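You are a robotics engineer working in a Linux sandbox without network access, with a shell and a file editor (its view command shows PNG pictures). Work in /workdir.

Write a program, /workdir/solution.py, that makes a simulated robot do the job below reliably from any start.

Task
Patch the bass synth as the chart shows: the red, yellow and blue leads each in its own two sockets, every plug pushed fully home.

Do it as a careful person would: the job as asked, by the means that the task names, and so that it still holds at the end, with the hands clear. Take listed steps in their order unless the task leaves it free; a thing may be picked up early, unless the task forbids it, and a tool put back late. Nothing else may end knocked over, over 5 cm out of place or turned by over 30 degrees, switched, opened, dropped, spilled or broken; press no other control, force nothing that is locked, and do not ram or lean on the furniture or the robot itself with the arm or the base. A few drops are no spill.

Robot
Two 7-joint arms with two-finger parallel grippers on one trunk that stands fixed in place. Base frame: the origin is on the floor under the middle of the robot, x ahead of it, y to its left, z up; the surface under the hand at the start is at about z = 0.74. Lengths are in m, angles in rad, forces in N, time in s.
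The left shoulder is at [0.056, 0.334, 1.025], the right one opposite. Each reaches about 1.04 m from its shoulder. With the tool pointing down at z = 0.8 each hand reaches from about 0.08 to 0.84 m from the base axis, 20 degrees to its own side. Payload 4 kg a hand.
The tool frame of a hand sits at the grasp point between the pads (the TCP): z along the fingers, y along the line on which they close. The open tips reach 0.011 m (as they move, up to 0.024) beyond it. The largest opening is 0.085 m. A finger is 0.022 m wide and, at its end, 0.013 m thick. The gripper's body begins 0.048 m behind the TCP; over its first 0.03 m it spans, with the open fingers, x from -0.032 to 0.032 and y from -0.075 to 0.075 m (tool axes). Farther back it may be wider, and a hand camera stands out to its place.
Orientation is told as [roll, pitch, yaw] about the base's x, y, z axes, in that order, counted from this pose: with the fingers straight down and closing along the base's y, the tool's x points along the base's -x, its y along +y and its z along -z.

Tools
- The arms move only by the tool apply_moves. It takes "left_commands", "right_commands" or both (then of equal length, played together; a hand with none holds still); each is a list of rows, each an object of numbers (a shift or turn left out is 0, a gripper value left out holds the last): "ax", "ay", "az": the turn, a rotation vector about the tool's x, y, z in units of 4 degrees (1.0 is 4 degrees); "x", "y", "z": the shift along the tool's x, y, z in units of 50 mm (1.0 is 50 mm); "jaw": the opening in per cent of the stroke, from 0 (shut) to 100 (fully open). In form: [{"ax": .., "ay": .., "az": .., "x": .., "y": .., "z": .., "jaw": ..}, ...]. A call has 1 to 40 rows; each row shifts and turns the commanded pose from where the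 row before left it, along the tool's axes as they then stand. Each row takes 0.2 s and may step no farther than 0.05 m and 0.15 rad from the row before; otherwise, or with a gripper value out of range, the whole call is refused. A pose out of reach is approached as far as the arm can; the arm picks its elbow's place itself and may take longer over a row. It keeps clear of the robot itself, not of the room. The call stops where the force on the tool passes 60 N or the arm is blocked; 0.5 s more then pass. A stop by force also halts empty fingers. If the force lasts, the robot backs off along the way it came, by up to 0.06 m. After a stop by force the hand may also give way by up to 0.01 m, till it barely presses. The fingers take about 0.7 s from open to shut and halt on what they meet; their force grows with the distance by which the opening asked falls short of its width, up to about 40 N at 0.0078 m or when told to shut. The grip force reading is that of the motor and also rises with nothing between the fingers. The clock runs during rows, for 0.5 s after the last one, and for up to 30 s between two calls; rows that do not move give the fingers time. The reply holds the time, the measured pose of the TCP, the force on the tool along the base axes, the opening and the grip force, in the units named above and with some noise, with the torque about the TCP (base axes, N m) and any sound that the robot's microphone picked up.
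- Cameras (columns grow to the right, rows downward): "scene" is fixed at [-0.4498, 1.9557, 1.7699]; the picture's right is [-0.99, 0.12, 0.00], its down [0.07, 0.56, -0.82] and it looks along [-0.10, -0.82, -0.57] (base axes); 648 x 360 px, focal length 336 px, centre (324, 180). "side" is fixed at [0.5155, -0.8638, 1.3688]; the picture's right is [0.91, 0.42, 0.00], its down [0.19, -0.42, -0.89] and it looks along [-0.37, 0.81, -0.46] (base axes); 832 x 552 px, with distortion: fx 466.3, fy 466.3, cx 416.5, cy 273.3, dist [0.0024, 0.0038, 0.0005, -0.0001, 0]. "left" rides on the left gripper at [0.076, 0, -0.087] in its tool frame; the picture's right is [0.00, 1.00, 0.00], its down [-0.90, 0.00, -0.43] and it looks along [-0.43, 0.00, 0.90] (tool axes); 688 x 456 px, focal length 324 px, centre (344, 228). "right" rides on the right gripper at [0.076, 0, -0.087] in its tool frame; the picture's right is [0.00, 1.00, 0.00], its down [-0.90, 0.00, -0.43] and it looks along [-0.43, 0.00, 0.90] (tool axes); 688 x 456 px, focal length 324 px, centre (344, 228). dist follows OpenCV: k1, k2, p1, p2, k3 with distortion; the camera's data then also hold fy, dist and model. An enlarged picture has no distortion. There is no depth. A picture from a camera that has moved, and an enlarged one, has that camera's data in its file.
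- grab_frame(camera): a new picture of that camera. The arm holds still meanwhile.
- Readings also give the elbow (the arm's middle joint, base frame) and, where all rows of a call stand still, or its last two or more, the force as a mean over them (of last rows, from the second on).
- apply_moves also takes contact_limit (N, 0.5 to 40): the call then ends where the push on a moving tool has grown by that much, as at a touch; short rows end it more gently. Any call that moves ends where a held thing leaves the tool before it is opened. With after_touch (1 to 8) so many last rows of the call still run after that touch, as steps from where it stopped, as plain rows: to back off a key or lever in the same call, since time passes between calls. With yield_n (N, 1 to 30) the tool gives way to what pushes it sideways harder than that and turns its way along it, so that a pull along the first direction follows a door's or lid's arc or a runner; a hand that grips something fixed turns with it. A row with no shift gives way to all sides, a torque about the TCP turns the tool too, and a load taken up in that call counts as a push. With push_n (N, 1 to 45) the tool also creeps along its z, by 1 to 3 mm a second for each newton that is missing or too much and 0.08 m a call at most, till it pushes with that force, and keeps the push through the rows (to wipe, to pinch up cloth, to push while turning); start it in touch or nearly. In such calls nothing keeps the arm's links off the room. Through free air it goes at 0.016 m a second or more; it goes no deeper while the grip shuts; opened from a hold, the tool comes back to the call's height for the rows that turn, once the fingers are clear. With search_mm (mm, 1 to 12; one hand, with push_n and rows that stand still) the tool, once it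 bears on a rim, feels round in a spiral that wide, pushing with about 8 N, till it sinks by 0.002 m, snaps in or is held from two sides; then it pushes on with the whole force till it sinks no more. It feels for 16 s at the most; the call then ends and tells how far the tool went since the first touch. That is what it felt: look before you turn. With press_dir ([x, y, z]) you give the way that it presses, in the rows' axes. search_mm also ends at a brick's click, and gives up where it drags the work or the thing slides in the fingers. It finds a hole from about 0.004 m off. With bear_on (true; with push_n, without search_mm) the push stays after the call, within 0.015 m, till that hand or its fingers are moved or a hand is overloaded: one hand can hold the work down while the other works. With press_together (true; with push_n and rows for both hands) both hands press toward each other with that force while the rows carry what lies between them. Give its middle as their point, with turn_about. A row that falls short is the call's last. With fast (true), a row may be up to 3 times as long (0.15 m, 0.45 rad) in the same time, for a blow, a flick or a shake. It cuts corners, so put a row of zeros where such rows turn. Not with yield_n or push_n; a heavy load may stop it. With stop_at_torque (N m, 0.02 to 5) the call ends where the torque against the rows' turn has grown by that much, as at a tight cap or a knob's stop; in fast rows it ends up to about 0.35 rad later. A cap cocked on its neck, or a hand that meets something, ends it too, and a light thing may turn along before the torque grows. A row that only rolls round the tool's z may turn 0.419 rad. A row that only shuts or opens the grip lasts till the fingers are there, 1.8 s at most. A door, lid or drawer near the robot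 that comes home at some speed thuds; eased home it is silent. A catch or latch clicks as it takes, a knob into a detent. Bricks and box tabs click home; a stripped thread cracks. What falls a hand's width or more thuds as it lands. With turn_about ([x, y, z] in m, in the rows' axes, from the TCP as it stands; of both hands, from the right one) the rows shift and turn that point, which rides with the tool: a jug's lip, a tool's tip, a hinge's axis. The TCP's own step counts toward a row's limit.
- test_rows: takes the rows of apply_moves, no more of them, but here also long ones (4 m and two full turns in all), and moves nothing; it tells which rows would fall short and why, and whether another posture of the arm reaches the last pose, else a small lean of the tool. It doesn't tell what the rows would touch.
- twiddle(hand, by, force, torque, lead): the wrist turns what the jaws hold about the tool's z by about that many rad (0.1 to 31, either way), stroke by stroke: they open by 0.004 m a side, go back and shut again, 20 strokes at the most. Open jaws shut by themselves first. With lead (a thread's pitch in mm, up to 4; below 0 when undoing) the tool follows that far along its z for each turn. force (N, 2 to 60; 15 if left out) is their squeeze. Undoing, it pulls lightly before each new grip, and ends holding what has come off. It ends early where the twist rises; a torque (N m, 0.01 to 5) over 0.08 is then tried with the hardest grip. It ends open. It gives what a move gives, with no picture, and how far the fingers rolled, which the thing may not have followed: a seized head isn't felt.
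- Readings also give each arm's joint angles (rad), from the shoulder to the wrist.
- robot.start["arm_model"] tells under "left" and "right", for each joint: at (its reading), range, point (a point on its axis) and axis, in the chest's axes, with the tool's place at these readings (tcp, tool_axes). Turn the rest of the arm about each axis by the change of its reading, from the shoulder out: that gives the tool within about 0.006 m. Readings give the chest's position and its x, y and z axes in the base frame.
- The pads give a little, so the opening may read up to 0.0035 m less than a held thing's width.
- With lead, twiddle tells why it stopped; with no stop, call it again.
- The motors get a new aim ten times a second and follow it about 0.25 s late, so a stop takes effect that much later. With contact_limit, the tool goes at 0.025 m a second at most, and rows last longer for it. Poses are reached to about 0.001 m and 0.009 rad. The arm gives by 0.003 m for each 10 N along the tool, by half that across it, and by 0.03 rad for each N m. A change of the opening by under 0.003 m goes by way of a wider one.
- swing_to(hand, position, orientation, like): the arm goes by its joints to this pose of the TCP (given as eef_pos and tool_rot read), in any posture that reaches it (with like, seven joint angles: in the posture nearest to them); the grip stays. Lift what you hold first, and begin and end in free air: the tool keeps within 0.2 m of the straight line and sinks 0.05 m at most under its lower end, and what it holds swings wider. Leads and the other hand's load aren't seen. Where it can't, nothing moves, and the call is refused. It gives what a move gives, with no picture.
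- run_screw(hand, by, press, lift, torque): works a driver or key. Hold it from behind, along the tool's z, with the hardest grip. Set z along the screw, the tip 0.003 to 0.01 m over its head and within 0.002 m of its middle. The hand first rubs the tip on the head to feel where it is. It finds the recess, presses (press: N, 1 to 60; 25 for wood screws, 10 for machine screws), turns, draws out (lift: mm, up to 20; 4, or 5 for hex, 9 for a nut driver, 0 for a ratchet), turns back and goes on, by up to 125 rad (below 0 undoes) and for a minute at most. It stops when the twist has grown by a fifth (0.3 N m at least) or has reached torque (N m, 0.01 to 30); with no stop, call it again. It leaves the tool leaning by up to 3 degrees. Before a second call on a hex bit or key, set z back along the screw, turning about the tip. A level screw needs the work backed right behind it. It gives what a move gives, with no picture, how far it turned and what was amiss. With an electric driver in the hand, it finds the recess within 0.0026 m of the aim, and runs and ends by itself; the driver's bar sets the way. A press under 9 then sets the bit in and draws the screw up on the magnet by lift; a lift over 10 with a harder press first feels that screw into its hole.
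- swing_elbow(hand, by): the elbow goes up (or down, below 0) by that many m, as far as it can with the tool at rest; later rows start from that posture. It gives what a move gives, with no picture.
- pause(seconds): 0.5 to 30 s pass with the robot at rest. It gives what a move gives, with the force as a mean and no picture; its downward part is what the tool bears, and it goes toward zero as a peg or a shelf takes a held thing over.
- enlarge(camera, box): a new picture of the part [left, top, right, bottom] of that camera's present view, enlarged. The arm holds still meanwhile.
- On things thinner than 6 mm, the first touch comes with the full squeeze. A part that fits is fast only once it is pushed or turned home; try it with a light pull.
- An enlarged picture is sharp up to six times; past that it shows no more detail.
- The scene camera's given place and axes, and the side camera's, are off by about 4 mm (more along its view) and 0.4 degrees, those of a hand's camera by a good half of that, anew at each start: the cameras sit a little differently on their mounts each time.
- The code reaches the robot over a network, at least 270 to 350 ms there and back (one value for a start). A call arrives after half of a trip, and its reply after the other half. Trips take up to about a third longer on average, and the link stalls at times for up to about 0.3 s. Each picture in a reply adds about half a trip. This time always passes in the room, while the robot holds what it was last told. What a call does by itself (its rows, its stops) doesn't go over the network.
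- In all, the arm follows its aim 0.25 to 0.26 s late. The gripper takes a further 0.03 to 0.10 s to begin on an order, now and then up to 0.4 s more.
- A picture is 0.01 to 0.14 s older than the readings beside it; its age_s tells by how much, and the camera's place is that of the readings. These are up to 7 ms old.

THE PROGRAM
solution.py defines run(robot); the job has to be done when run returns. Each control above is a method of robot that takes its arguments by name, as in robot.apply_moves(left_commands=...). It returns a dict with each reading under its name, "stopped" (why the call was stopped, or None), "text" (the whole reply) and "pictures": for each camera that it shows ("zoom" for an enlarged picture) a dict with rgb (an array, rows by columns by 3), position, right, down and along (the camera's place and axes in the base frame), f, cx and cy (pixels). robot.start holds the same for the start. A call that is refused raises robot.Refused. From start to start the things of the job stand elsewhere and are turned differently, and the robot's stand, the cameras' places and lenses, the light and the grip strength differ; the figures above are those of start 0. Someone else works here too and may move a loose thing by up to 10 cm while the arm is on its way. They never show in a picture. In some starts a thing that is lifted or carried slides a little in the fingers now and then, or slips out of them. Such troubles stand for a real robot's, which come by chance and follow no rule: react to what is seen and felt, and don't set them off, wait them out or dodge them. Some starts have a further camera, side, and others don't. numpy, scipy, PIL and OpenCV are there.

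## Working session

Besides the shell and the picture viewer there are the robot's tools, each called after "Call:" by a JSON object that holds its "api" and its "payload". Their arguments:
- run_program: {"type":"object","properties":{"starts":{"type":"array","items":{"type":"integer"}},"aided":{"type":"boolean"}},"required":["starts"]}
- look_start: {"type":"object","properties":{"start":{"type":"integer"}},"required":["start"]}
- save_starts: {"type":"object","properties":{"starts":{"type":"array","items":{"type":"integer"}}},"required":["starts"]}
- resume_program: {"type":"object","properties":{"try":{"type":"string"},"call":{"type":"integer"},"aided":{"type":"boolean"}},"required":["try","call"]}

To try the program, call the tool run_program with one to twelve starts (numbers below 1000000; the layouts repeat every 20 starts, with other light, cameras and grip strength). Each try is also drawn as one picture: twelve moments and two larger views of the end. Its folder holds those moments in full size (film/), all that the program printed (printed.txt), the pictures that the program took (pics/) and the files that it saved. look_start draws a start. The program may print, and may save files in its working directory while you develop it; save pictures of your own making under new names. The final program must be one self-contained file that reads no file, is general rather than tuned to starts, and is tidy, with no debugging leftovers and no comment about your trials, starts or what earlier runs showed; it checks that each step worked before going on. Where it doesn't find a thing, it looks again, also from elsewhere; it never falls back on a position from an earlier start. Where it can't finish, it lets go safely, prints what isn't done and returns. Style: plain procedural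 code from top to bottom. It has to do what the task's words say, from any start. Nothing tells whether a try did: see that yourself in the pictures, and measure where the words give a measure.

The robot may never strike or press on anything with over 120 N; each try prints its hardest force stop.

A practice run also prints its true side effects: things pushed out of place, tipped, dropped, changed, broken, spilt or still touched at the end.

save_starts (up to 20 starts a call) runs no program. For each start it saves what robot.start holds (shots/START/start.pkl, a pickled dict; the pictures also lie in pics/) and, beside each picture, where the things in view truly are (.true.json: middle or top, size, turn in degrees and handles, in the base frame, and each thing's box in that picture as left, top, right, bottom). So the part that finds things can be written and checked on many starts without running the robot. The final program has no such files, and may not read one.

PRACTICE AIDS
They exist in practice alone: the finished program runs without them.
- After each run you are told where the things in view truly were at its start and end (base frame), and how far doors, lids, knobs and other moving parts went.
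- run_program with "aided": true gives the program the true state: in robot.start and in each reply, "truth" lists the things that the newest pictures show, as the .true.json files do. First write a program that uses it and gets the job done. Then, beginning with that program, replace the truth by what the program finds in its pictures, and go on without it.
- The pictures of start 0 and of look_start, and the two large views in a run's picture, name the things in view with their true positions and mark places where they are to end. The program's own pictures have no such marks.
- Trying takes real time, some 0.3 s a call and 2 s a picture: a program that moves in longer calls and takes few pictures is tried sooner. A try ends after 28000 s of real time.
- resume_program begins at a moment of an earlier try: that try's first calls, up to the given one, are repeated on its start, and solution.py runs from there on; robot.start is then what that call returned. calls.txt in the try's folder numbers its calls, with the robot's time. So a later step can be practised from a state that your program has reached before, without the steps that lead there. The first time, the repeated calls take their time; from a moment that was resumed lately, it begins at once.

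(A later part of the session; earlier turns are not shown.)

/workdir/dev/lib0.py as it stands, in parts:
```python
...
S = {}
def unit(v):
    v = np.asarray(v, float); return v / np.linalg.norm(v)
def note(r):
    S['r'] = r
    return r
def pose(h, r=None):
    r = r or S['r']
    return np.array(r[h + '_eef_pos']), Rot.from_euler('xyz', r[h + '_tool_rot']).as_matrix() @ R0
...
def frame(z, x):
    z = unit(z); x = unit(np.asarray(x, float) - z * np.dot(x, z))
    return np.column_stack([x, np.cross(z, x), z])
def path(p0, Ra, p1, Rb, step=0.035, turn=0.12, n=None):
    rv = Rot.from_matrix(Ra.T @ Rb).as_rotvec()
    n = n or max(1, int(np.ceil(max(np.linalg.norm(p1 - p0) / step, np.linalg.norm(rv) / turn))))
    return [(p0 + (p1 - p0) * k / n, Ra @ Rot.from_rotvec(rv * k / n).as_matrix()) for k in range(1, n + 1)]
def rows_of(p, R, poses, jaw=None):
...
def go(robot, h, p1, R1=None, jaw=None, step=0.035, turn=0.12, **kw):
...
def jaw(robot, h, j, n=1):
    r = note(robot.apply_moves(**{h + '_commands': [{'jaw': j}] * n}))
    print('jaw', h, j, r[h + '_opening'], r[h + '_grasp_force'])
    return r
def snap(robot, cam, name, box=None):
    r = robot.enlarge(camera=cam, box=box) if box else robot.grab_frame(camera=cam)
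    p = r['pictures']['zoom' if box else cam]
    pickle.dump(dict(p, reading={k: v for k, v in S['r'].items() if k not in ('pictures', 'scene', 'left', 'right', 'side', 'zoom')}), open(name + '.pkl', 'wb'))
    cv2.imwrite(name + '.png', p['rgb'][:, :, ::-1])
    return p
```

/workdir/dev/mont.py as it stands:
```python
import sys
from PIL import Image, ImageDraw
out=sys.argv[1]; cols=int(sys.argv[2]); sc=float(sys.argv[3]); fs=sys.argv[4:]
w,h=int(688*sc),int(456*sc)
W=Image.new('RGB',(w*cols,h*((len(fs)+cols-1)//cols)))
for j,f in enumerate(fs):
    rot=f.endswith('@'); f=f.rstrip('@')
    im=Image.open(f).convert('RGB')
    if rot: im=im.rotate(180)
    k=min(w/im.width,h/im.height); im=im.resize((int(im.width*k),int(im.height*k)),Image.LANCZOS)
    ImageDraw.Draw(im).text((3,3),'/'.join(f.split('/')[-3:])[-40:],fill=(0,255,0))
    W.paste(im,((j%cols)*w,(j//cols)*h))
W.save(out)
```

View /workdir/pics/m.png

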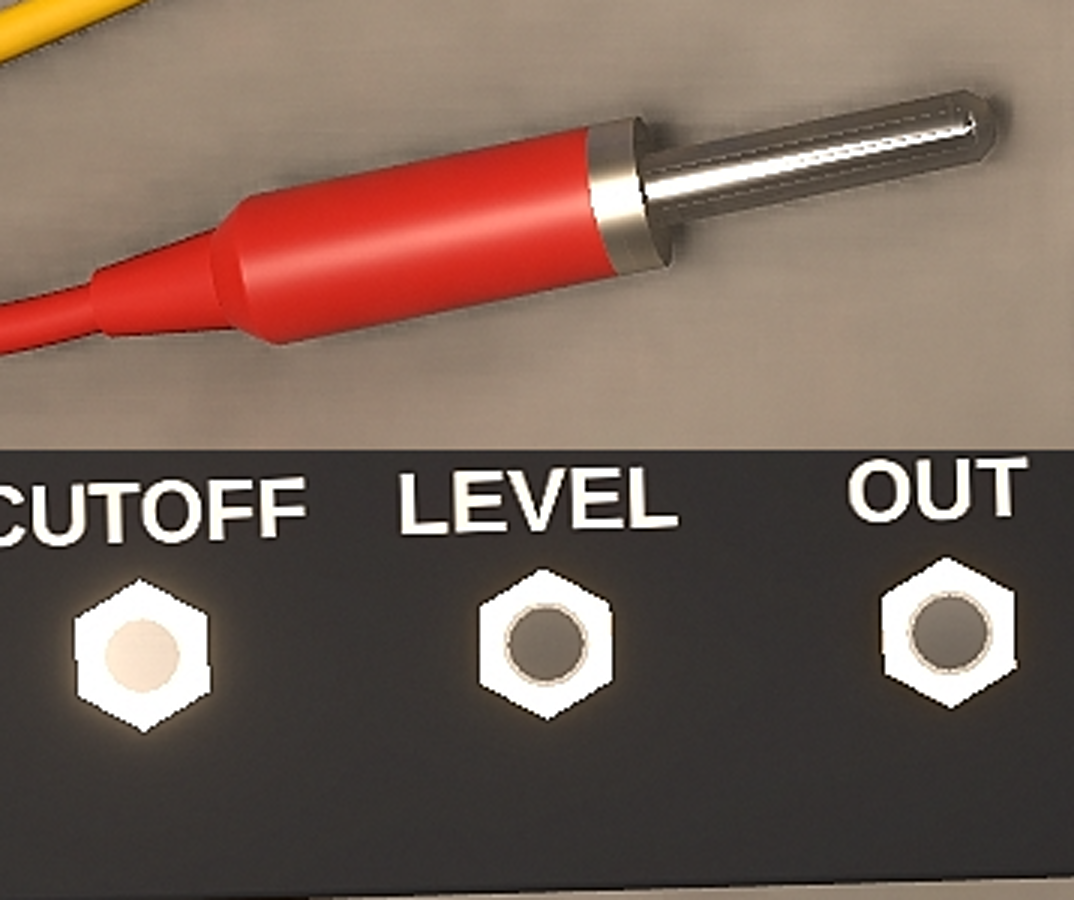

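```bash
cd /workdir; cat >> dev/lib0.py <<'E'
def grip_R(axis, back, th):
    axis = unit(axis); back = unit(np.asarray(back, float) - axis * np.dot(back, axis))
    z = axis * np.cos(th) - back * np.sin(th)
    x = -axis * np.sin(th) - back * np.cos(th)
    return np.column_stack([x, np.cross(z, x), z])
def roll(robot, h, ang):
    n = int(np.ceil(abs(ang) / 0.4))
    r = note(robot.apply_moves(**{h + '_commands': [{'az': np.degrees(ang) / 4 / n}] * n}))
    print('roll', r[h + '_joint angles'], r['stopped'])
def plugs(r):
    return [(t['centre'], t['yaw'], t['tilt']) for t in r['truth'] if t['name'] == 'patch plug']
E
cat > dev/e2.py <<'E'
def run(robot):
    note(robot.start)
    go(robot,'left',[0.40,0.40,1.08])
    roll(robot,'right',-np.pi)
    th=np.radians(55); up=np.array([0,0,1.])
    a=np.radians(7); ax=np.array([np.sin(a),-np.cos(a),0])
    G=np.array([0.369,-0.158,0.7465])-ax*0.011
    R=grip_R(ax,up,th)
    g=0.024+(0.011*np.cos(th)-0.0055)/np.sin(th); print('g',g)
    P=G-R[:,2]*g
    go(robot,'right',P+up*0.12,R,jaw=35)
    go(robot,'right',P+up*0.02,R)
    snap(robot,'right','a1')
    snap(robot,'side','a2',[400,250,640,450])
    go(robot,'right',P-up*0.005,R,contact_limit=4,step=0.003)
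    p,_=pose('right')
    go(robot,'right',p+up*0.002,R)
    jaw(robot,'right',0)
    snap(robot,'right','a3')
    go(robot,'right',P+up*0.12,R)
    snap(robot,'side','a4',[380,200,700,450])
    b=np.radians(-88); ex=np.array([np.cos(b),np.sin(b),0]); ey=np.array([-ex[1],ex[0],0])
    sock=np.array([0.52,0.05,0.798])+ex*0.123-ey*0.001
    R2=grip_R(-up,unit([-0.5,-0.86,0]),th)
    P2=sock+up*0.05-R2[:,2]*g
    go(robot,'right',P2+up*0.05,R2)
    snap(robot,'side','a5',[380,200,700,450])
    go(robot,'right',P2+up*0.008,R2)
    snap(robot,'right','a6')
    snap(robot,'side','a7',[500,280,680,420])
    print(plugs(S['r']))
    for k in range(10):
        r=go(robot,'right',pose('right')[0]-up*0.004,R2,contact_limit=15,step=0.002); print(pose('right')[0]-P2,r['text'][-200:].replace('\n','|'))
        if r['stopped']: break
    snap(robot,'side','a8',[500,280,680,420])
    r=robot.grab_frame(camera='side'); print(plugs(r))
    jaw(robot,'right',35)
    go(robot,'right',pose('right')[0]-R2[:,2]*0.1,R2)
    snap(robot,'side','a9',[420,240,700,450])
    snap(robot,'right','a10')
    r=robot.grab_frame(camera='side'); print(plugs(r))
E
cat dev/lib0.py dev/e2.py > solution.py
```

```text
(no output)
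```

Call:
{"api": "run_program", "payload": {"starts": [0], "aided": true}}

```text
start 0: the program ran to its end; ended at 49 s after 34 calls; force stops 0; side effects: none; picture: runs/003_start0/film.png
truly, at the start (base frame, m): patch lead middle [0.293, 0.153, 0.743]; patch plug middle [0.258, 0.326, 0.747], turned 11.0 degrees; patch plug middle [0.329, -0.019, 0.747], turned 11.0 degrees; patch lead middle [0.349, 0.017, 0.743]; patch plug middle [0.329, 0.192, 0.747], turned 7.0 degrees; patch plug middle [0.369, -0.158, 0.747], turned 7.0 degrees; patch lead middle [0.413, 0.15, 0.743]; patch plug middle [0.439, 0.324, 0.747], turned -9.0 degrees; patch plug middle [0.386, -0.024, 0.747], turned -9.0 degrees; bass synth middle [0.52, 0.05, 0.769], turned -88.0 degrees; bass synth tone knob middle [0.477, 0.177, 0.805], turned to 200.0 degrees (shut 0.0, open 300.0); bass synth rate knob middle [0.541, 0.117, 0.805], turned to 90.0 degrees (shut 0.0, open 300.0); bass synth decay knob middle [0.479, 0.115, 0.805], turned to 120.0 degrees (shut 0.0, open 300.0); bass synth tune knob middle [0.539, 0.179, 0.805], turned to 150.0 degrees (shut 0.0, open 300.0); diffuser block middle [0.506, -0.325, 0.78], turned -93.0 degrees; diffuser block middle [0.578, -0.33, 0.78], turned -94.0 degrees
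truly, at the end (base frame, m): patch lead middle [0.293, 0.153, 0.743]; patch plug middle [0.258, 0.326, 0.747], turned 11.0 degrees; patch plug middle [0.329, -0.019, 0.747], turned 11.0 degrees; patch lead middle [0.507, 0.002, 0.864]; patch plug middle [0.413, 0.081, 0.765], turned 137.0 degrees; patch plug middle [0.521, -0.074, 0.818], turned 57.0 degrees; patch lead middle [0.413, 0.15, 0.743]; patch plug middle [0.439, 0.324, 0.747], turned -9.0 degrees; patch plug middle [0.386, -0.024, 0.747], turned -9.0 degrees; diffuser block middle [0.506, -0.325, 0.78], turned -93.0 degrees; diffuser block middle [0.434, -0.327, 0.78], turned -92.0 degrees; diffuser block middle [0.362, -0.326, 0.78], turned -92.0 degrees; diffuser block middle [0.578, -0.33, 0.78], turned -94.0 degrees; bass synth middle [0.52, 0.05, 0.769], turned -88.0 degrees; diffuser block middle [0.29, -0.327, 0.78], turned -86.0 degrees; diffuser block middle [0.506, -0.407, 0.755], turned -91.0 degrees
truly, parts that move: bass synth tone knob turns from 0 (shut) to 300 (open) degrees: 200 at the start, 200 to 200 on the way, 200 at the end; bass synth rate knob turns from 0 (shut) to 300 (open) degrees: 90 at the start, 90 to 90 on the way, 90 at the end; bass synth decay knob turns from 0 (shut) to 300 (open) degrees: 120 at the start, 120 to 120 on the way, 120 at the end; bass synth tune knob turns from 0 (shut) to 300 (open) degrees: 150 at the start, 150 to 150 on the way, 150 at the end
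-04  5.55600606e-05 -1.22325410e-02] 451, -0.4236, 1.3202]|right joints allow a turn about the tool's z of: [5.934, -3.316]|chest position: [-0.0003, -0.0002, 1.0249]|chest axes: [[1.0, 0.0, 0.0002], [0.0, 1.0, 0.0], [-0.0002, 0.0, 1.0]]
go right [ 0.5127 -0.0906  0.8461] err [-0.4  0.  -0.4] rot 0.0084 stop None F [-2.6, -1.3, 8.4] open 0.0131 q [-0.29, 0.815, -0.483, 2.25, 0.927, -0.592, 0.119] t 37.9 []
[-7.05114221e-04  5.55600606e-05 -1.66325410e-02] 504, -0.4231, 1.3164]|right joints allow a turn about the tool's z of: [5.934, -3.316]|chest position: [-0.0003, -0.0002, 1.0249]|chest axes: [[1.0, 0.0, 0.0002], [0.0, 1.0, 0.0], [-0.0002, 0.0, 1.0]]
go right [ 0.5123 -0.0906  0.8417] err [-0.4 -0.4  1.9] rot 0.0095 stop None F [-4.7, -2.9, 13.2] open 0.0131 q [-0.284, 0.827, -0.468, 2.26, 0.908, -0.628, 0.152] t 39.4 []
[-0.00110511 -0.00034444 -0.01873254] 567, -0.4212, 1.3113]|right joints allow a turn about the tool's z of: [5.934, -3.316]|chest position: [-0.0004, -0.0002, 1.0249]|chest axes: [[1.0, 0.0, 0.0003], [0.0, 1.0, 0.0], [-0.0003, 0.0, 1.0]]
go right [ 0.5119 -0.091   0.8396] err [0.3 0.5 3.5] rot 0.01 stop None F [-6.2, -5.5, 17.5] open 0.0131 q [-0.283, 0.829, -0.466, 2.258, 0.909, -0.628, 0.155] t 40.8 []
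[-0.00080511  0.00015556 -0.01923254] .4261, 1.3123]|right joints allow a turn about the tool's z of: [5.934, -3.316]|chest position: [-0.0005, -0.0003, 1.0249]|chest axes: [[1.0, 0.0, 0.0005], [0.0, 1.0, 0.0001], [-0.0005, -0.0001, 1.0]]
go right [ 0.5122 -0.0905  0.8391] err [ 0.  -0.2  3.1] rot 0.0096 stop None F [-5.7, -6.2, 25.3] open 0.0131 q [-0.284, 0.834, -0.468, 2.257, 0.913, -0.627, 0.154] t 42.3 []
[-8.05114221e-04 -4.44399394e-05 -2.01325410e-02] .4228, 1.3098]|right joints allow a turn about the tool's z of: [5.934, -3.316]|chest position: [-0.0006, -0.0003, 1.0249]|chest axes: [[1.0, 0.0, 0.0006], [0.0, 1.0, 0.0001], [-0.0006, -0.0001, 1.0]]
[([0.329, -0.019, 0.747], 11.0, 90), ([0.413, 0.081, 0.765], 137.0, 53), ([0.522, -0.073, 0.818], 57.0, 3), ([0.439, 0.324, 0.747], -9.0, 90), ([0.386, -0.024, 0.747], -9.0, 90)]
jaw right 35 0.0296 0.1
go right [ 0.4699 -0.1628  0.8994] err [ 2.6  3.4 -9.6] rot 0.0274 stop None F [0.4, -0.2, -0.1] open 0.0296 q [-0.606, 0.665, -0.613, 2.351, 1.271, -0.518, -0.12] t 47.0 []
[([0.258, 0.326, 0.747], 11.0, 90), ([0.329, -0.019, 0.747], 11.0, 90), ([0.413, 0.081, 0.765], 137.0, 53), ([0.521, -0.074, 0.818], 57.0, 1), ([0.439, 0.324, 0.747], -9.0, 90), ([0.386, -0.024, 0.747], -9.0, 90)]
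```

```bash
cd /workdir; d=runs/003_start0; grep -E '^(go|jaw|roll|g )' $d/printed.txt | cut -c1-220;  python3 dev/mont.py pics/m.png 3 0.85 $d/a1.png $d/a2.png $d/a3.png $d/a4.png $d/a5.png $d/a6.png $d/a7.png $d/a8.png $d/a9.png $d/a10.png
```

```text
go left [0.4  0.4  1.08] err [-0.3  0.7  0.6] rot 0.0046 stop None F [-0.3, -0.3, -0.2] open 0.0852 q [-1.25, 0.564, -1.682, 1.628, 0.559, 1.576, 2.695] t 1.4 []
roll [-0.037, 1.244, -1.969, 1.204, 1.382, 2.042, 3.061] None
g 0.0249880226821188
go right [ 0.3659 -0.1329  0.887 ] err [ 0.2 -0.3  0. ] rot 0.0035 stop None F [-0.4, 0.0, 0.6] open 0.0294 q [0.337, 0.895, -1.009, 1.707, 0.892, 1.665, 0.042] t 9.8 []
go right [ 0.3659 -0.1329  0.787 ] err [ 0.3 -0.3 -1.3] rot 0.0082 stop None F [-1.6, 0.1, 0.6] open 0.0294 q [0.391, 1.073, -0.899, 1.754, 1.019, 1.511, -0.073] t 11.2 []
go right [ 0.3659 -0.1329  0.762 ] err [1.2 0.2 3.6] rot 0.0069 stop stopped in row 8 (right hand): the force on the tool changed by as much as was asked; the commanded pose now lies on the row's line, as far along as th
go right [ 0.3671 -0.1327  0.7676] err [-0.3 -0.7 -0.1] rot 0.003 stop None F [-0.5, 0.8, 0.2] open 0.0294 q [0.391, 1.108, -0.888, 1.759, 1.051, 1.487, -0.096] t 16.0 []
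jaw right 0 0.0131 40.2
go right [ 0.3659 -0.1329  0.887 ] err [-2.  -0.   0.5] rot 0.0061 stop None F [-0.1, -0.2, 0.0] open 0.0131 q [0.346, 0.883, -0.995, 1.714, 0.883, 1.651, 0.04] t 19.9 []
go right [ 0.513  -0.0907  0.9123] err [ 1.   0.3 -1. ] rot 0.0029 stop None F [0.1, -0.2, 0.7] open 0.0131 q [-0.422, 0.665, -0.663, 2.224, 1.117, -0.442, -0.164] t 24.5 []
go right [ 0.513  -0.0907  0.8703] err [-0.6 -0.3 -0.7] rot 0.0065 stop None F [1.1, -0.2, -0.1] open 0.0131 q [-0.319, 0.752, -0.524, 2.255, 0.955, -0.559, 0.056] t 26.5 []
go right [ 0.5124 -0.091   0.8656] err [-0.1  0.2  1.3] rot 0.0069 stop None F [-0.5, -0.1, -0.9] open 0.0131 q [-0.321, 0.759, -0.527, 2.251, 0.96, -0.552, 0.049] t 29.0 []
go right [ 0.5123 -0.0908  0.8629] err [ 0.4  0.  -0.6] rot 0.0054 stop None F [0.3, 0.1, -1.2] open 0.0131 q [-0.321, 0.778, -0.518, 2.25, 0.965, -0.569, 0.07] t 30.5 []
go right [ 0.5127 -0.0908  0.8583] err [-0.2  0.4  2.4] rot 0.0085 stop None F [-1.5, -1.6, 4.6] open 0.0131 q [-0.318, 0.784, -0.515, 2.25, 0.963, -0.572, 0.077] t 32.0 []
go right [ 0.5125 -0.0904  0.8567] err [0.1 0.5 3.7] rot 0.0096 stop None F [-2.1, -1.1, 11.5] open 0.0131 q [-0.307, 0.784, -0.504, 2.255, 0.941, -0.588, 0.096] t 33.4 []
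go right [ 0.5126 -0.0899  0.8564] err [1.1 0.7 3.7] rot 0.009 stop None F [-0.9, -0.5, 18.3] open 0.0131 q [-0.304, 0.785, -0.503, 2.253, 0.935, -0.588, 0.096] t 34.9 []
go right [ 0.5137 -0.0892  0.8561] err [-1.  -1.4 -6. ] rot 0.0136 stop None F [-2.4, -1.9, 7.6] open 0.0131 q [-0.298, 0.801, -0.497, 2.246, 0.937, -0.572, 0.093] t 36.3 []
go right [ 0.5127 -0.0906  0.8461] err [-0.4  0.  -0.4] rot 0.0084 stop None F [-2.6, -1.3, 8.4] open 0.0131 q [-0.29, 0.815, -0.483, 2.25, 0.927, -0.592, 0.119] t 37.9 []
go right [ 0.5123 -0.0906  0.8417] err [-0.4 -0.4  1.9] rot 0.0095 stop None F [-4.7, -2.9, 13.2] open 0.0131 q [-0.284, 0.827, -0.468, 2.26, 0.908, -0.628, 0.152] t 39.4 []
go right [ 0.5119 -0.091   0.8396] err [0.3 0.5 3.5] rot 0.01 stop None F [-6.2, -5.5, 17.5] open 0.0131 q [-0.283, 0.829, -0.466, 2.258, 0.909, -0.628, 0.155] t 40.8 []
go right [ 0.5122 -0.0905  0.8391] err [ 0.  -0.2  3.1] rot 0.0096 stop None F [-5.7, -6.2, 25.3] open 0.0131 q [-0.284, 0.834, -0.468, 2.257, 0.913, -0.627, 0.154] t 42.3 []
jaw right 35 0.0296 0.1
go right [ 0.4699 -0.1628  0.8994] err [ 2.6  3.4 -9.6] rot 0.0274 stop None F [0.4, -0.2, -0.1] open 0.0296 q [-0.606, 0.665, -0.613, 2.351, 1.271, -0.518, -0.12] t 47.0 []
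```

View /workdir/pics/m.png

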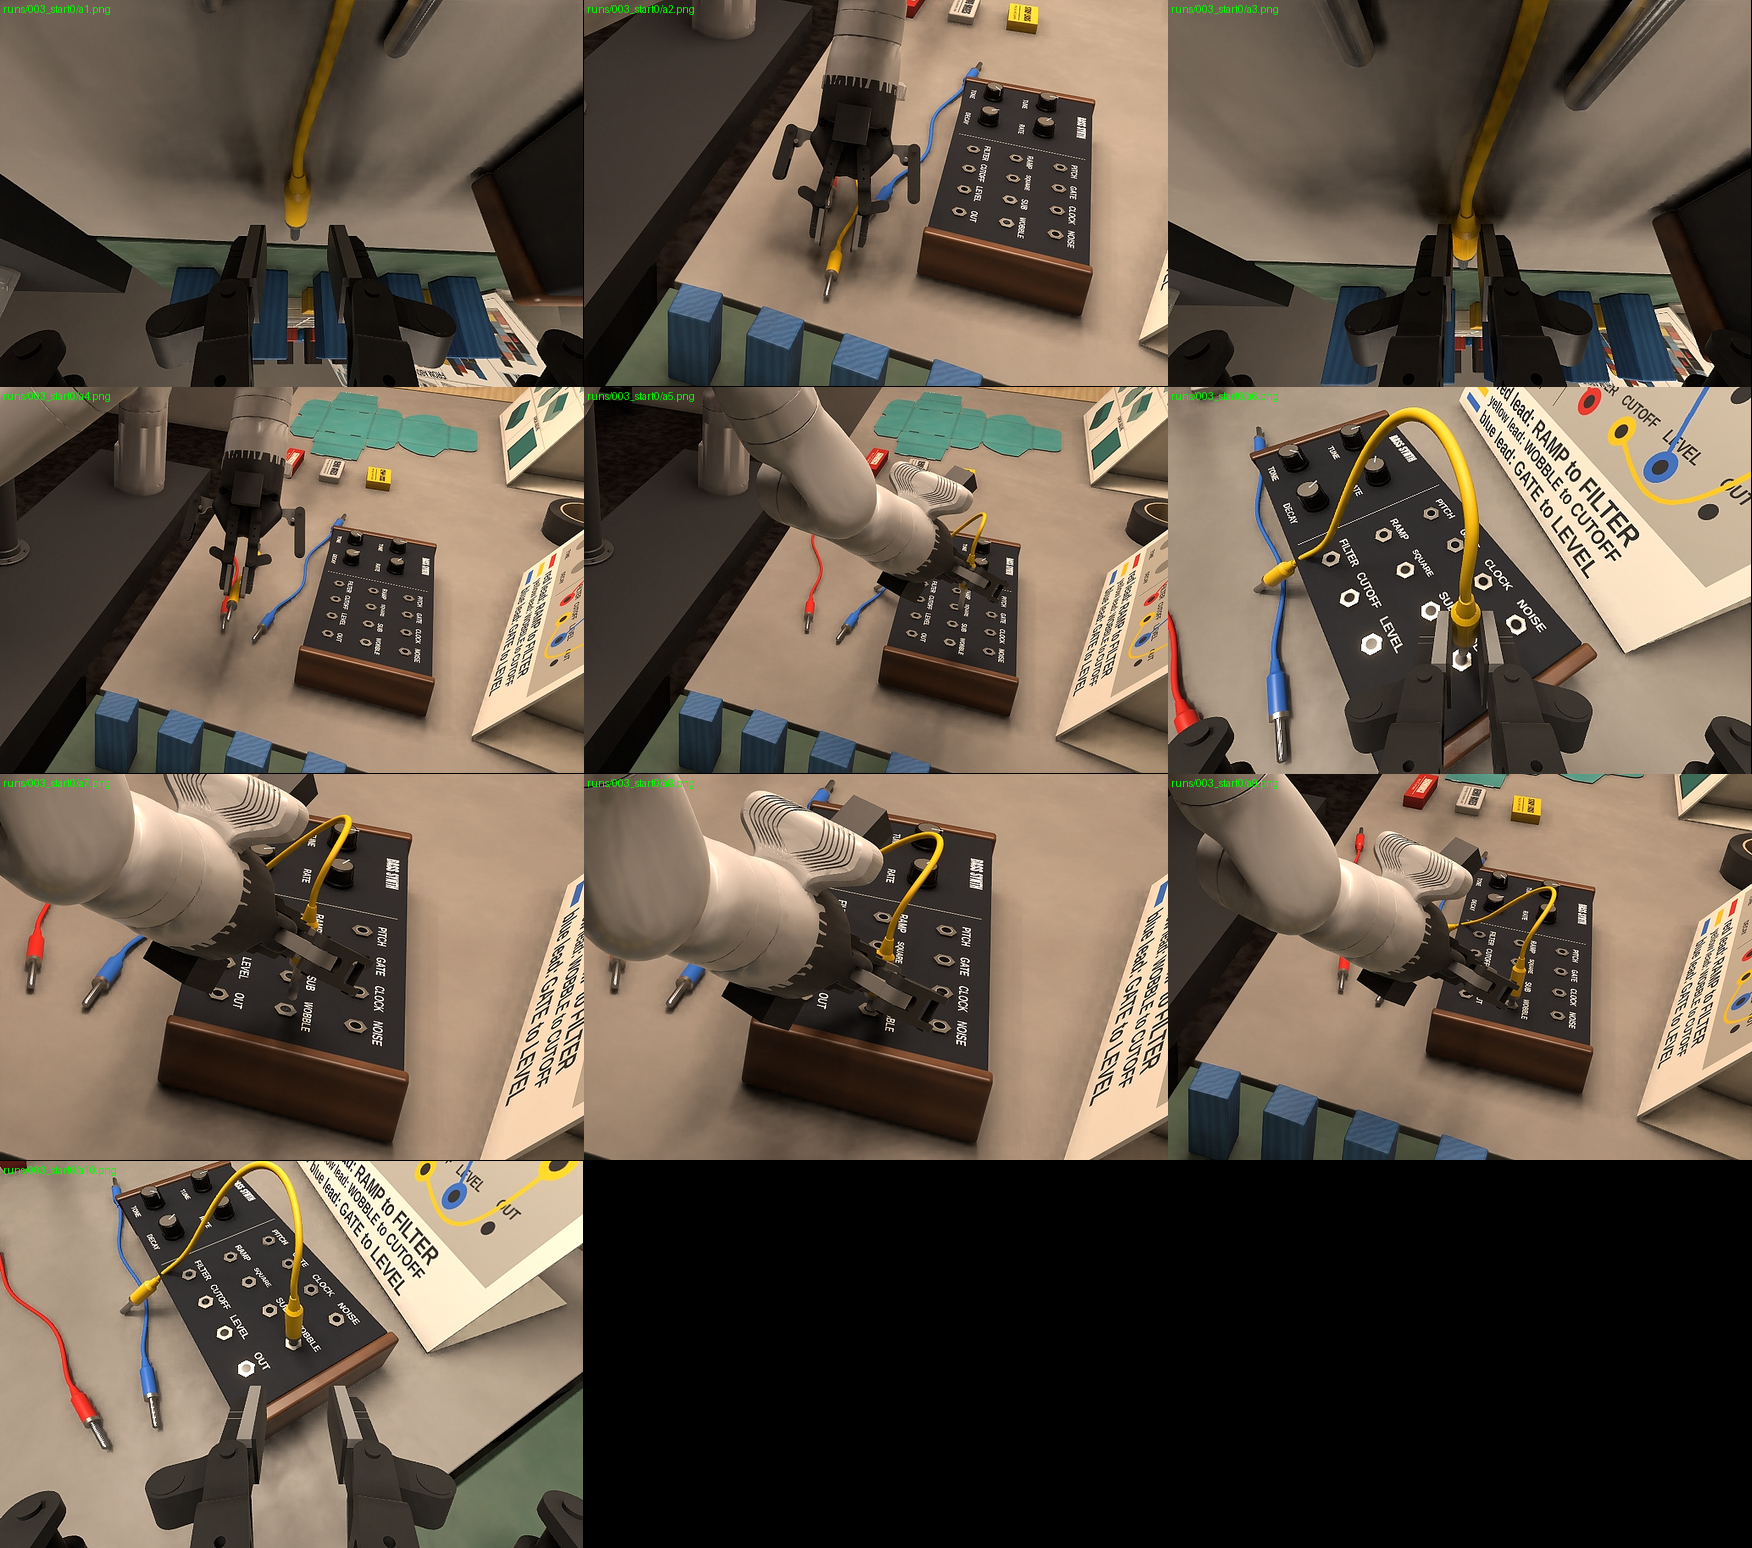

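```bash
cd /workdir; sed -n 14,22p runs/003_start0/calls.txt; cat >> dev/lib0.py <<'E'
def nudge(robot, h, d, n=1, still=0, **kw):
    p, R = pose(h)
    rows = rows_of(p, R, path(p, R, p + np.asarray(d, float), R, n=n)) + [{'x': 0.}] * still
    return note(robot.apply_moves(**{h + '_commands': rows}, **kw))
def extra(r):
    return [l for l in r['text'].split('\n') if not l.startswith(('left', 'right', 'chest', 'time'))]
E
cat > dev/e3.py <<'E'
def run(robot):
    note(robot.start)
    up=np.array([0,0,1.])
    r=robot.grab_frame(camera='right'); print(plugs(r), pose('right'))
    snap(robot,'right','a1',[258,220,430,334])
    go(robot,'left',[0.42,0.22,1.0],frame([0.2,-0.6,-0.75],[-1,0,0]))
    snap(robot,'left','a2')
    nudge(robot,'right',[-0.001,0,0],still=2)
    for k in range(26):
        r=nudge(robot,'right',-up*0.002,still=2)
        print(k,np.round(pose('right')[0],4),r['right_tool_rot'],r['right_ft_force'],r['right_wrist_torque'],extra(r),r['stopped'])
        if k%4==3: print('    ',plugs(robot.grab_frame(camera='right'))[2:3])
        if r['right_ft_force'][2]>35: break
    snap(robot,'right','a3',[258,220,430,334])
    jaw(robot,'right',35)
    go(robot,'right',pose('right')[0]-pose('right')[1][:,2]*0.05)
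    snap(robot,'right','a4',[258,160,430,274])
    r=robot.grab_frame(camera='side'); print(plugs(r))
E
cat dev/lib0.py dev/e3.py > solution.py
```

```text
14 24.8 s enlarge
15 26.5 s apply_moves
16 26.8 s grab_frame
17 27.3 s enlarge
18 29.0 s apply_moves
19 30.5 s apply_moves
20 32.0 s apply_moves
21 33.4 s apply_moves
22 34.9 s apply_moves
```

Call:
{"api": "resume_program", "payload": {"try": "003_start0", "call": 15, "aided": true}}

```text
start 0: the program ran to its end; ended at 76 s after 42 calls; force stops 0; side effects: none; picture: runs/004_start0/film.png
truly, at the start (base frame, m): patch lead middle [0.293, 0.153, 0.743]; patch plug middle [0.258, 0.326, 0.747], turned 11.0 degrees; patch plug middle [0.329, -0.019, 0.747], turned 11.0 degrees; patch lead middle [0.349, 0.017, 0.743]; patch plug middle [0.329, 0.192, 0.747], turned 7.0 degrees; patch plug middle [0.369, -0.158, 0.747], turned 7.0 degrees; patch lead middle [0.413, 0.15, 0.743]; patch plug middle [0.439, 0.324, 0.747], turned -9.0 degrees; patch plug middle [0.386, -0.024, 0.747], turned -9.0 degrees; bass synth middle [0.52, 0.05, 0.769], turned -88.0 degrees; bass synth tone knob middle [0.477, 0.177, 0.805], turned to 200.0 degrees (shut 0.0, open 300.0); bass synth rate knob middle [0.541, 0.117, 0.805], turned to 90.0 degrees (shut 0.0, open 300.0); bass synth decay knob middle [0.479, 0.115, 0.805], turned to 120.0 degrees (shut 0.0, open 300.0); bass synth tune knob middle [0.539, 0.179, 0.805], turned to 150.0 degrees (shut 0.0, open 300.0); diffuser block middle [0.506, -0.325, 0.78], turned -93.0 degrees; diffuser block middle [0.578, -0.33, 0.78], turned -94.0 degrees
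truly, at the end (base frame, m): patch lead middle [0.293, 0.153, 0.743]; patch plug middle [0.258, 0.326, 0.747], turned 11.0 degrees; patch plug middle [0.329, -0.019, 0.747], turned 11.0 degrees; patch lead middle [0.508, 0.001, 0.86]; patch plug middle [0.414, 0.079, 0.765], turned 133.0 degrees; patch plug middle [0.521, -0.074, 0.807], turned 58.0 degrees; patch lead middle [0.413, 0.15, 0.743]; patch plug middle [0.439, 0.324, 0.747], turned -9.0 degrees; patch plug middle [0.386, -0.024, 0.747], turned -9.0 degrees; bass synth middle [0.52, 0.051, 0.769], turned -88.0 degrees; bass synth tone knob middle [0.477, 0.177, 0.805], turned to 200.0 degrees (shut 0.0, open 300.0); diffuser block middle [0.506, -0.325, 0.78], turned -93.0 degrees; diffuser block middle [0.434, -0.327, 0.78], turned -92.0 degrees; bass synth decay knob middle [0.479, 0.115, 0.805], turned to 120.0 degrees (shut 0.0, open 300.0); diffuser block middle [0.578, -0.33, 0.78], turned -94.0 degrees; bass synth tune knob middle [0.539, 0.179, 0.805], turned to 150.0 degrees (shut 0.0, open 300.0)
truly, parts that move: bass synth tone knob turns from 0 (shut) to 300 (open) degrees: 200 at the start, 200 to 200 on the way, 200 at the end; bass synth rate knob turns from 0 (shut) to 300 (open) degrees: 90 at the start, 90 to 90 on the way, 90 at the end; bass synth decay knob turns from 0 (shut) to 300 (open) degrees: 120 at the start, 120 to 120 on the way, 120 at the end; bass synth tune knob turns from 0 (shut) to 300 (open) degrees: 150 at the start, 150 to 150 on the way, 150 at the end
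.2, -1.2, 5.9] [0.04, 0.0, 0.03] [] None
7 [ 0.5114 -0.0908  0.8552] [0.005, 0.958, -2.096] [0.1, -0.7, 0.3] [-0.05, 0.0, 0.0] [] None
     [([0.415, 0.078, 0.765], 131.0, 53)]
8 [ 0.5116 -0.091   0.8539] [0.005, 0.958, -2.096] [-0.4, 0.6, -0.1] [-0.03, 0.0, -0.01] [] None
9 [ 0.5115 -0.091   0.8523] [0.005, 0.96, -2.096] [-1.3, 0.0, 2.6] [0.03, 0.02, 0.03] [] None
10 [ 0.5114 -0.091   0.8511] [0.005, 0.962, -2.096] [-0.8, 0.2, 3.4] [0.13, -0.04, -0.01] [] None
11 [ 0.5115 -0.0909  0.85  ] [0.007, 0.962, -2.096] [-1.2, -1.7, 6.3] [0.04, 0.03, 0.01] [] None
     [([0.415, 0.078, 0.765], 131.0, 53)]
12 [ 0.5114 -0.0912  0.8464] [0.005, 0.96, -2.096] [-1.5, -1.4, 4.9] [-0.01, -0.01, 0.03] [] None
13 [ 0.5115 -0.0911  0.8453] [0.006, 0.962, -2.096] [-0.6, -0.2, 4.0] [0.1, -0.05, -0.02] [] None
14 [ 0.5114 -0.0914  0.845 ] [0.004, 0.965, -2.096] [-2.1, -0.9, 7.9] [0.15, -0.01, 0.0] [] None
15 [ 0.5113 -0.0912  0.8442] [0.009, 0.965, -2.093] [-2.2, -2.6, 10.1] [0.13, -0.03, 0.0] [] None
     [([0.414, 0.079, 0.765], 133.0, 53)]
16 [ 0.5115 -0.0916  0.8433] [0.007, 0.969, -2.093] [-3.4, -2.7, 12.6] [0.18, -0.01, 0.05] [] None
17 [ 0.511  -0.0915  0.8425] [0.012, 0.972, -2.089] [-3.2, -3.1, 13.1] [0.21, -0.09, 0.03] [] None
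18 [ 0.5111 -0.0916  0.842 ] [0.014, 0.975, -2.087] [-2.5, -1.6, 17.8] [0.25, -0.11, 0.03] [] None
19 [ 0.5113 -0.0913  0.8382] [0.012, 0.975, -2.089] [-2.8, -2.7, 14.8] [0.28, -0.15, 0.01] [] None
     [([0.414, 0.079, 0.765], 133.0, 53)]
20 [ 0.5111 -0.0915  0.8366] [0.012, 0.975, -2.087] [-1.9, -3.1, 13.2] [0.31, -0.12, 0.06] [] None
21 [ 0.5114 -0.0916  0.8341] [0.014, 0.976, -2.087] [-3.3, -2.7, 14.8] [0.28, -0.14, 0.0] [] None
22 [ 0.5111 -0.0916  0.8326] [0.014, 0.976, -2.087] [-3.6, -2.6, 13.6] [0.28, -0.17, 0.0] ['heard: snap'] None
23 [ 0.511  -0.0919  0.8318] [0.014, 0.977, -2.087] [-3.4, -2.8, 15.6] [0.26, -0.13, 0.0] [] None
     [([0.414, 0.079, 0.765], 133.0, 53)]
24 [ 0.511  -0.092   0.8317] [0.016, 0.981, -2.084] [-4.1, -4.5, 21.2] [0.37, -0.16, 0.04] [] None
25 [ 0.511  -0.0921  0.8315] [0.019, 0.985, -2.08] [-5.2, -4.5, 24.6] [0.34, -0.16, 0.03] [] None
jaw right 35 0.0293 0.0
go right [ 0.4895 -0.1283  0.859 ] err [  1.6   1.2 -10. ] rot 0.0253 stop None F [-0.4, -0.6, 0.3] open 0.0293 q [-0.401, 0.799, -0.469, 2.327, 1.016, -0.639, 0.141] t 75.2 []
[([0.258, 0.326, 0.747], 11.0, 90), ([0.414, 0.079, 0.765], 133.0, 53), ([0.521, -0.074, 0.807], 58.0, 1), ([0.439, 0.324, 0.747], -9.0, 90), ([0.386, -0.024, 0.747], -9.0, 90)]
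```

```bash
cd /workdir; d=runs/004_start0; head -14 $d/printed.txt | cut -c1-250;  python3 dev/mont.py pics/m.png 2 1 $d/a1.png $d/a2.png $d/a3.png $d/a4.png
```

```text
[([0.258, 0.326, 0.747], 11.0, 90), ([0.329, -0.019, 0.747], 11.0, 90), ([0.415, 0.078, 0.765], 131.0, 53), ([0.523, -0.073, 0.845], 58.0, 0), ([0.439, 0.324, 0.747], -9.0, 90), ([0.386, -0.024, 0.747], -9.0, 90)] (array([ 0.5124, -0.0911,  0.8699]),
       [ 0.49351981, -0.50665959,  0.70691885],
       [ 0.82090844,  0.00285529, -0.5710527 ]]))
go left [0.42 0.22 1.  ] err [-0.1 -0.3 -0.8] rot 0.0066 stop None F [-0.5, -0.4, -0.6] open 0.0852 q [-1.246, 0.86, -1.707, 2.084, 0.454, 0.74, 2.491] t 29.0 []
0 [ 0.5118 -0.0909  0.8687] [0.005, 0.963, -2.096] [0.1, -1.0, 0.5] [-0.04, -0.08, 0.0] [] None
1 [ 0.5119 -0.091   0.8666] [0.005, 0.963, -2.096] [0.7, -0.5, -0.8] [0.02, 0.01, -0.02] [] None
2 [ 0.5117 -0.0911  0.8646] [0.005, 0.963, -2.096] [0.7, 0.3, 0.8] [-0.01, -0.02, 0.01] [] None
3 [ 0.5118 -0.0911  0.8626] [0.005, 0.963, -2.098] [0.7, 0.1, -0.1] [-0.04, -0.03, -0.01] [] None
     [([0.415, 0.078, 0.765], 131.0, 53)]
4 [ 0.5118 -0.0912  0.8609] [0.007, 0.963, -2.096] [0.5, -0.7, 1.1] [-0.02, -0.03, -0.02] [] None
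5 [ 0.5116 -0.0913  0.8605] [0.007, 0.965, -2.095] [-0.5, -0.4, 3.9] [0.03, 0.0, -0.02] [] None
6 [ 0.5115 -0.0914  0.8604] [0.009, 0.967, -2.093] [-1.2, -1.2, 5.9] [0.04, 0.0, 0.03] [] None
7 [ 0.5114 -0.0908  0.8552] [0.005, 0.958, -2.096] [0.1, -0.7, 0.3] [-0.05, 0.0, 0.0] [] None
     [([0.415, 0.078, 0.765], 131.0, 53)]
```

View /workdir/pics/m.png

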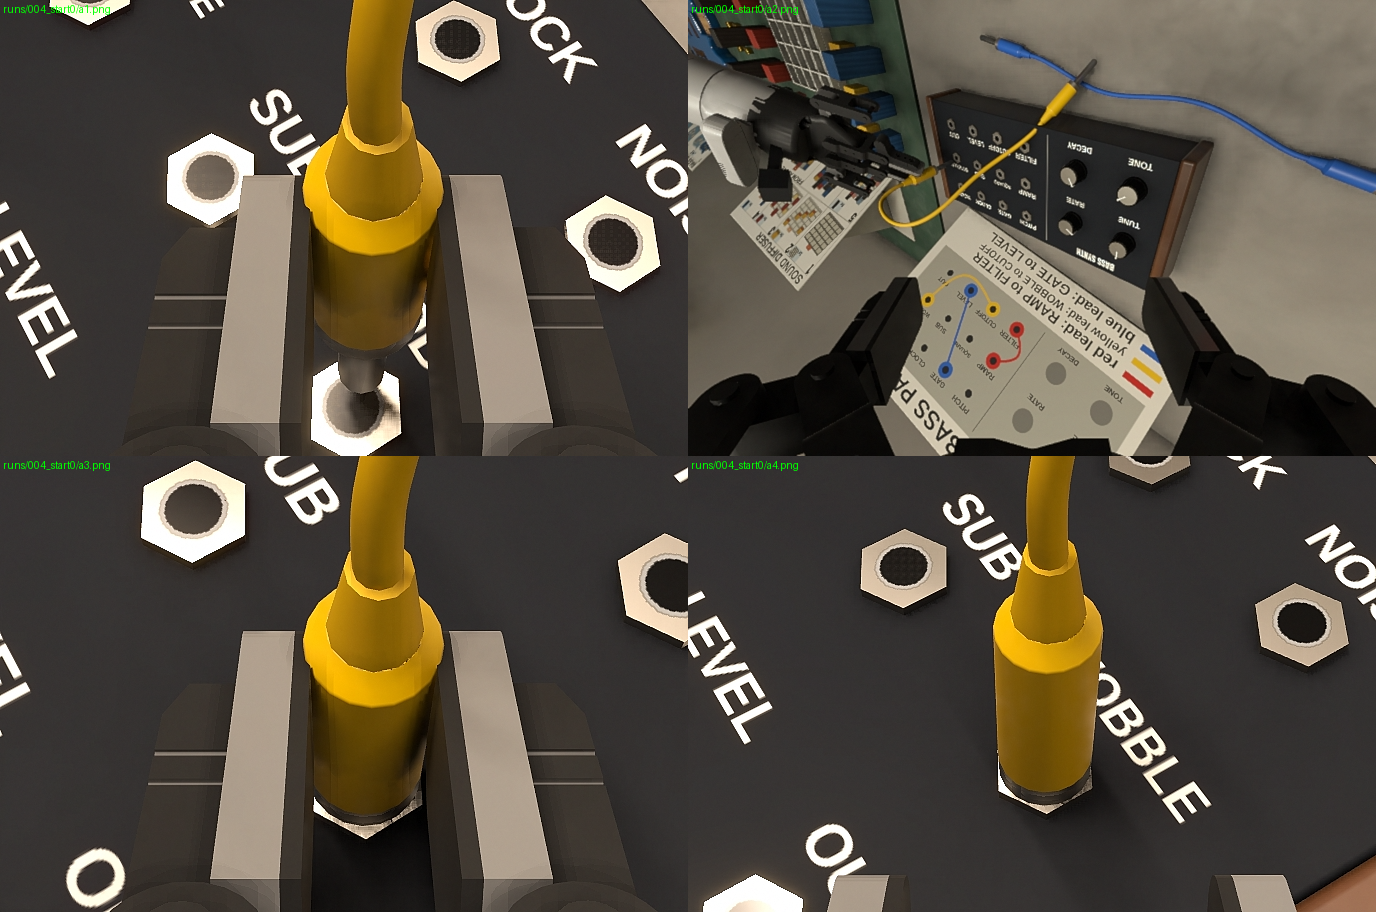

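```bash
cd /workdir; cat > dev/e4.py <<'E'
def run(robot):
    note(robot.start)
    go(robot,'right',[0.45,-0.15,0.90],frame([0,0,-1],[-1,0,0]),jaw=15)
    Rl=frame([0.43*-1,-0.9,0],[-1,0,0])
    go(robot,'left',[0.42,0.15,1.04],Rl)
    snap(robot,'left','a1')
    go(robot,'right',[0.45,-0.15,0.90],frame([0,0,-1],[0,-1,0]),jaw=15)
    snap(robot,'left','a2')
    jaw(robot,'right',35)
    snap(robot,'left','a3')
E
cat dev/lib0.py dev/e4.py > solution.py
```

```text
(no output)
```

Call:
{"api": "run_program", "payload": {"starts": [1], "aided": true}}

```text
start 1: the program ran to its end; ended at 13 s after 7 calls; force stops 0; side effects: none; picture: runs/005_start1/film.png
truly, at the start (base frame, m): patch lead middle [0.278, -0.031, 0.743]; patch plug middle [0.289, -0.206, 0.747], turned 3.0 degrees; patch lead middle [0.33, 0.001, 0.743]; patch plug middle [0.332, 0.177, 0.747], turned -1.0 degrees; patch plug middle [0.329, -0.175, 0.747], turned -1.0 degrees; patch lead middle [0.41, -0.031, 0.743]; patch plug middle [0.418, 0.145, 0.747], turned -3.0 degrees; patch plug middle [0.402, -0.207, 0.747], turned -3.0 degrees; diffuser block middle [0.506, -0.375, 0.78], turned -93.0 degrees; diffuser block middle [0.434, -0.377, 0.78], turned -92.0 degrees; diffuser block middle [0.578, -0.38, 0.78], turned -94.0 degrees; diffuser block middle [0.362, -0.376, 0.78], turned -92.0 degrees; bass synth decay knob middle [0.519, 0.106, 0.805], turned to 120.0 degrees (shut 0.0, open 300.0); diffuser block middle [0.29, -0.377, 0.78], turned -86.0 degrees; bass synth tone knob middle [0.529, 0.167, 0.805], turned to 200.0 degrees (shut 0.0, open 300.0); diffuser block middle [0.506, -0.457, 0.755], turned -91.0 degrees
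truly, at the end (base frame, m): patch lead middle [0.278, -0.031, 0.743]; patch plug middle [0.268, 0.145, 0.747], turned 3.0 degrees; patch plug middle [0.289, -0.206, 0.747], turned 3.0 degrees; patch lead middle [0.33, 0.001, 0.743]; patch plug middle [0.332, 0.177, 0.747], turned -1.0 degrees; patch plug middle [0.329, -0.175, 0.747], turned -1.0 degrees; patch lead middle [0.41, -0.031, 0.743]; patch plug middle [0.418, 0.145, 0.747], turned -3.0 degrees; patch plug middle [0.402, -0.207, 0.747], turned -3.0 degrees; bass synth middle [0.548, 0.034, 0.769], turned -99.0 degrees; diffuser block middle [0.434, -0.377, 0.78], turned -92.0 degrees; bass synth decay knob middle [0.519, 0.106, 0.805], turned to 120.0 degrees (shut 0.0, open 300.0); bass synth tone knob middle [0.529, 0.167, 0.805], turned to 200.0 degrees (shut 0.0, open 300.0); diffuser block middle [0.506, -0.375, 0.78], turned -93.0 degrees; diffuser block middle [0.362, -0.376, 0.78], turned -92.0 degrees; bass synth rate knob middle [0.58, 0.096, 0.805], turned to 90.0 degrees (shut 0.0, open 300.0)
truly, parts that move: bass synth decay knob turns from 0 (shut) to 300 (open) degrees: 120 at the start, 120 to 120 on the way, 120 at the end; bass synth tone knob turns from 0 (shut) to 300 (open) degrees: 200 at the start, 200 to 200 on the way, 200 at the end; bass synth rate knob turns from 0 (shut) to 300 (open) degrees: 90 at the start, 90 to 90 on the way, 90 at the end; bass synth tune knob turns from 0 (shut) to 300 (open) degrees: 150 at the start, 150 to 150 on the way, 150 at the end
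go right [ 0.45 -0.15  0.9 ] err [ 0.8  0.7 -0.8] rot 0.0041 stop None F [0.2, 0.5, 0.3] open 0.0129 q [-0.237, 0.724, -1.093, 1.761, 0.716, 1.117, 2.047] t 1.8 []
go left [0.42 0.15 1.04] err [ 0.3 -0.1  0.2] rot 0.0051 stop None F [-0.6, -0.1, 0.3] open 0.0853 q [-0.84, 1.625, -1.651, 1.63, 0.082, 1.227, 3.051] t 5.6 []
go right [ 0.45 -0.15  0.9 ] err [-3.2  0.2 -0.2] rot 0.0066 stop None F [0.0, 0.6, -0.4] open 0.0129 q [-0.194, 1.506, -2.082, 1.778, 1.388, 2.049, 3.061] t 10.4 []
jaw right 35 0.03 0.1
```

```bash
cd /workdir; cat > dev/ortho.py <<'E'
import pickle,numpy as np,cv2,sys
sys.path.insert(0,'dev')
from lib0 import *
outs=[]
for name,ax in (('a1',0),('a2',1)):
    p=pickle.load(open(f'runs/005_start1/{name}.pkl','rb'))
    P,R=pose('right',p['reading'])
    k=2200
    a,z=np.meshgrid(np.arange(-0.13,0.13,1/k),np.arange(-0.36,0.04,1/k))
    W=P+a[...,None]*R[:,ax]+z[...,None]*R[:,2]-p['position']
    d=W@p['along']; u=W@p['right']/d*p['f']+p['cx']-.5; v=W@p['down']/d*p['f']+p['cy']-.5
    im=cv2.remap(p['rgb'][:,:,::-1].copy(),u.astype('f4'),v.astype('f4'),cv2.INTER_CUBIC)
    im=(255*(im/255.)**0.5).astype('u1')
    for t in np.arange(-0.12,0.121,0.02):
        x=int((t+0.13)*k); cv2.line(im,(x,0),(x,12),(0,255,0),1); cv2.putText(im,str(int(round(t*1000))),(x-12,25),0,0.35,(0,255,0))
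        for s in np.arange(-0.34,0.03,0.02): cv2.circle(im,(x,int((s+0.36)*k)),1,(0,255,0),-1)
    for t in np.arange(-0.34,0.03,0.02):
        y=int((t+0.36)*k); cv2.putText(im,str(int(round(t*1000))),(0,y+3),0,0.35,(0,0,255))
    outs.append(im); print((p['position']-P)@R)
cv2.imwrite('pics/m.png',np.hstack(outs))
E
python3 dev/ortho.py
```

```text
[ 0.06271037  0.41033749 -0.1411    ]
[-0.41107634  0.05938034 -0.1390654 ]
```

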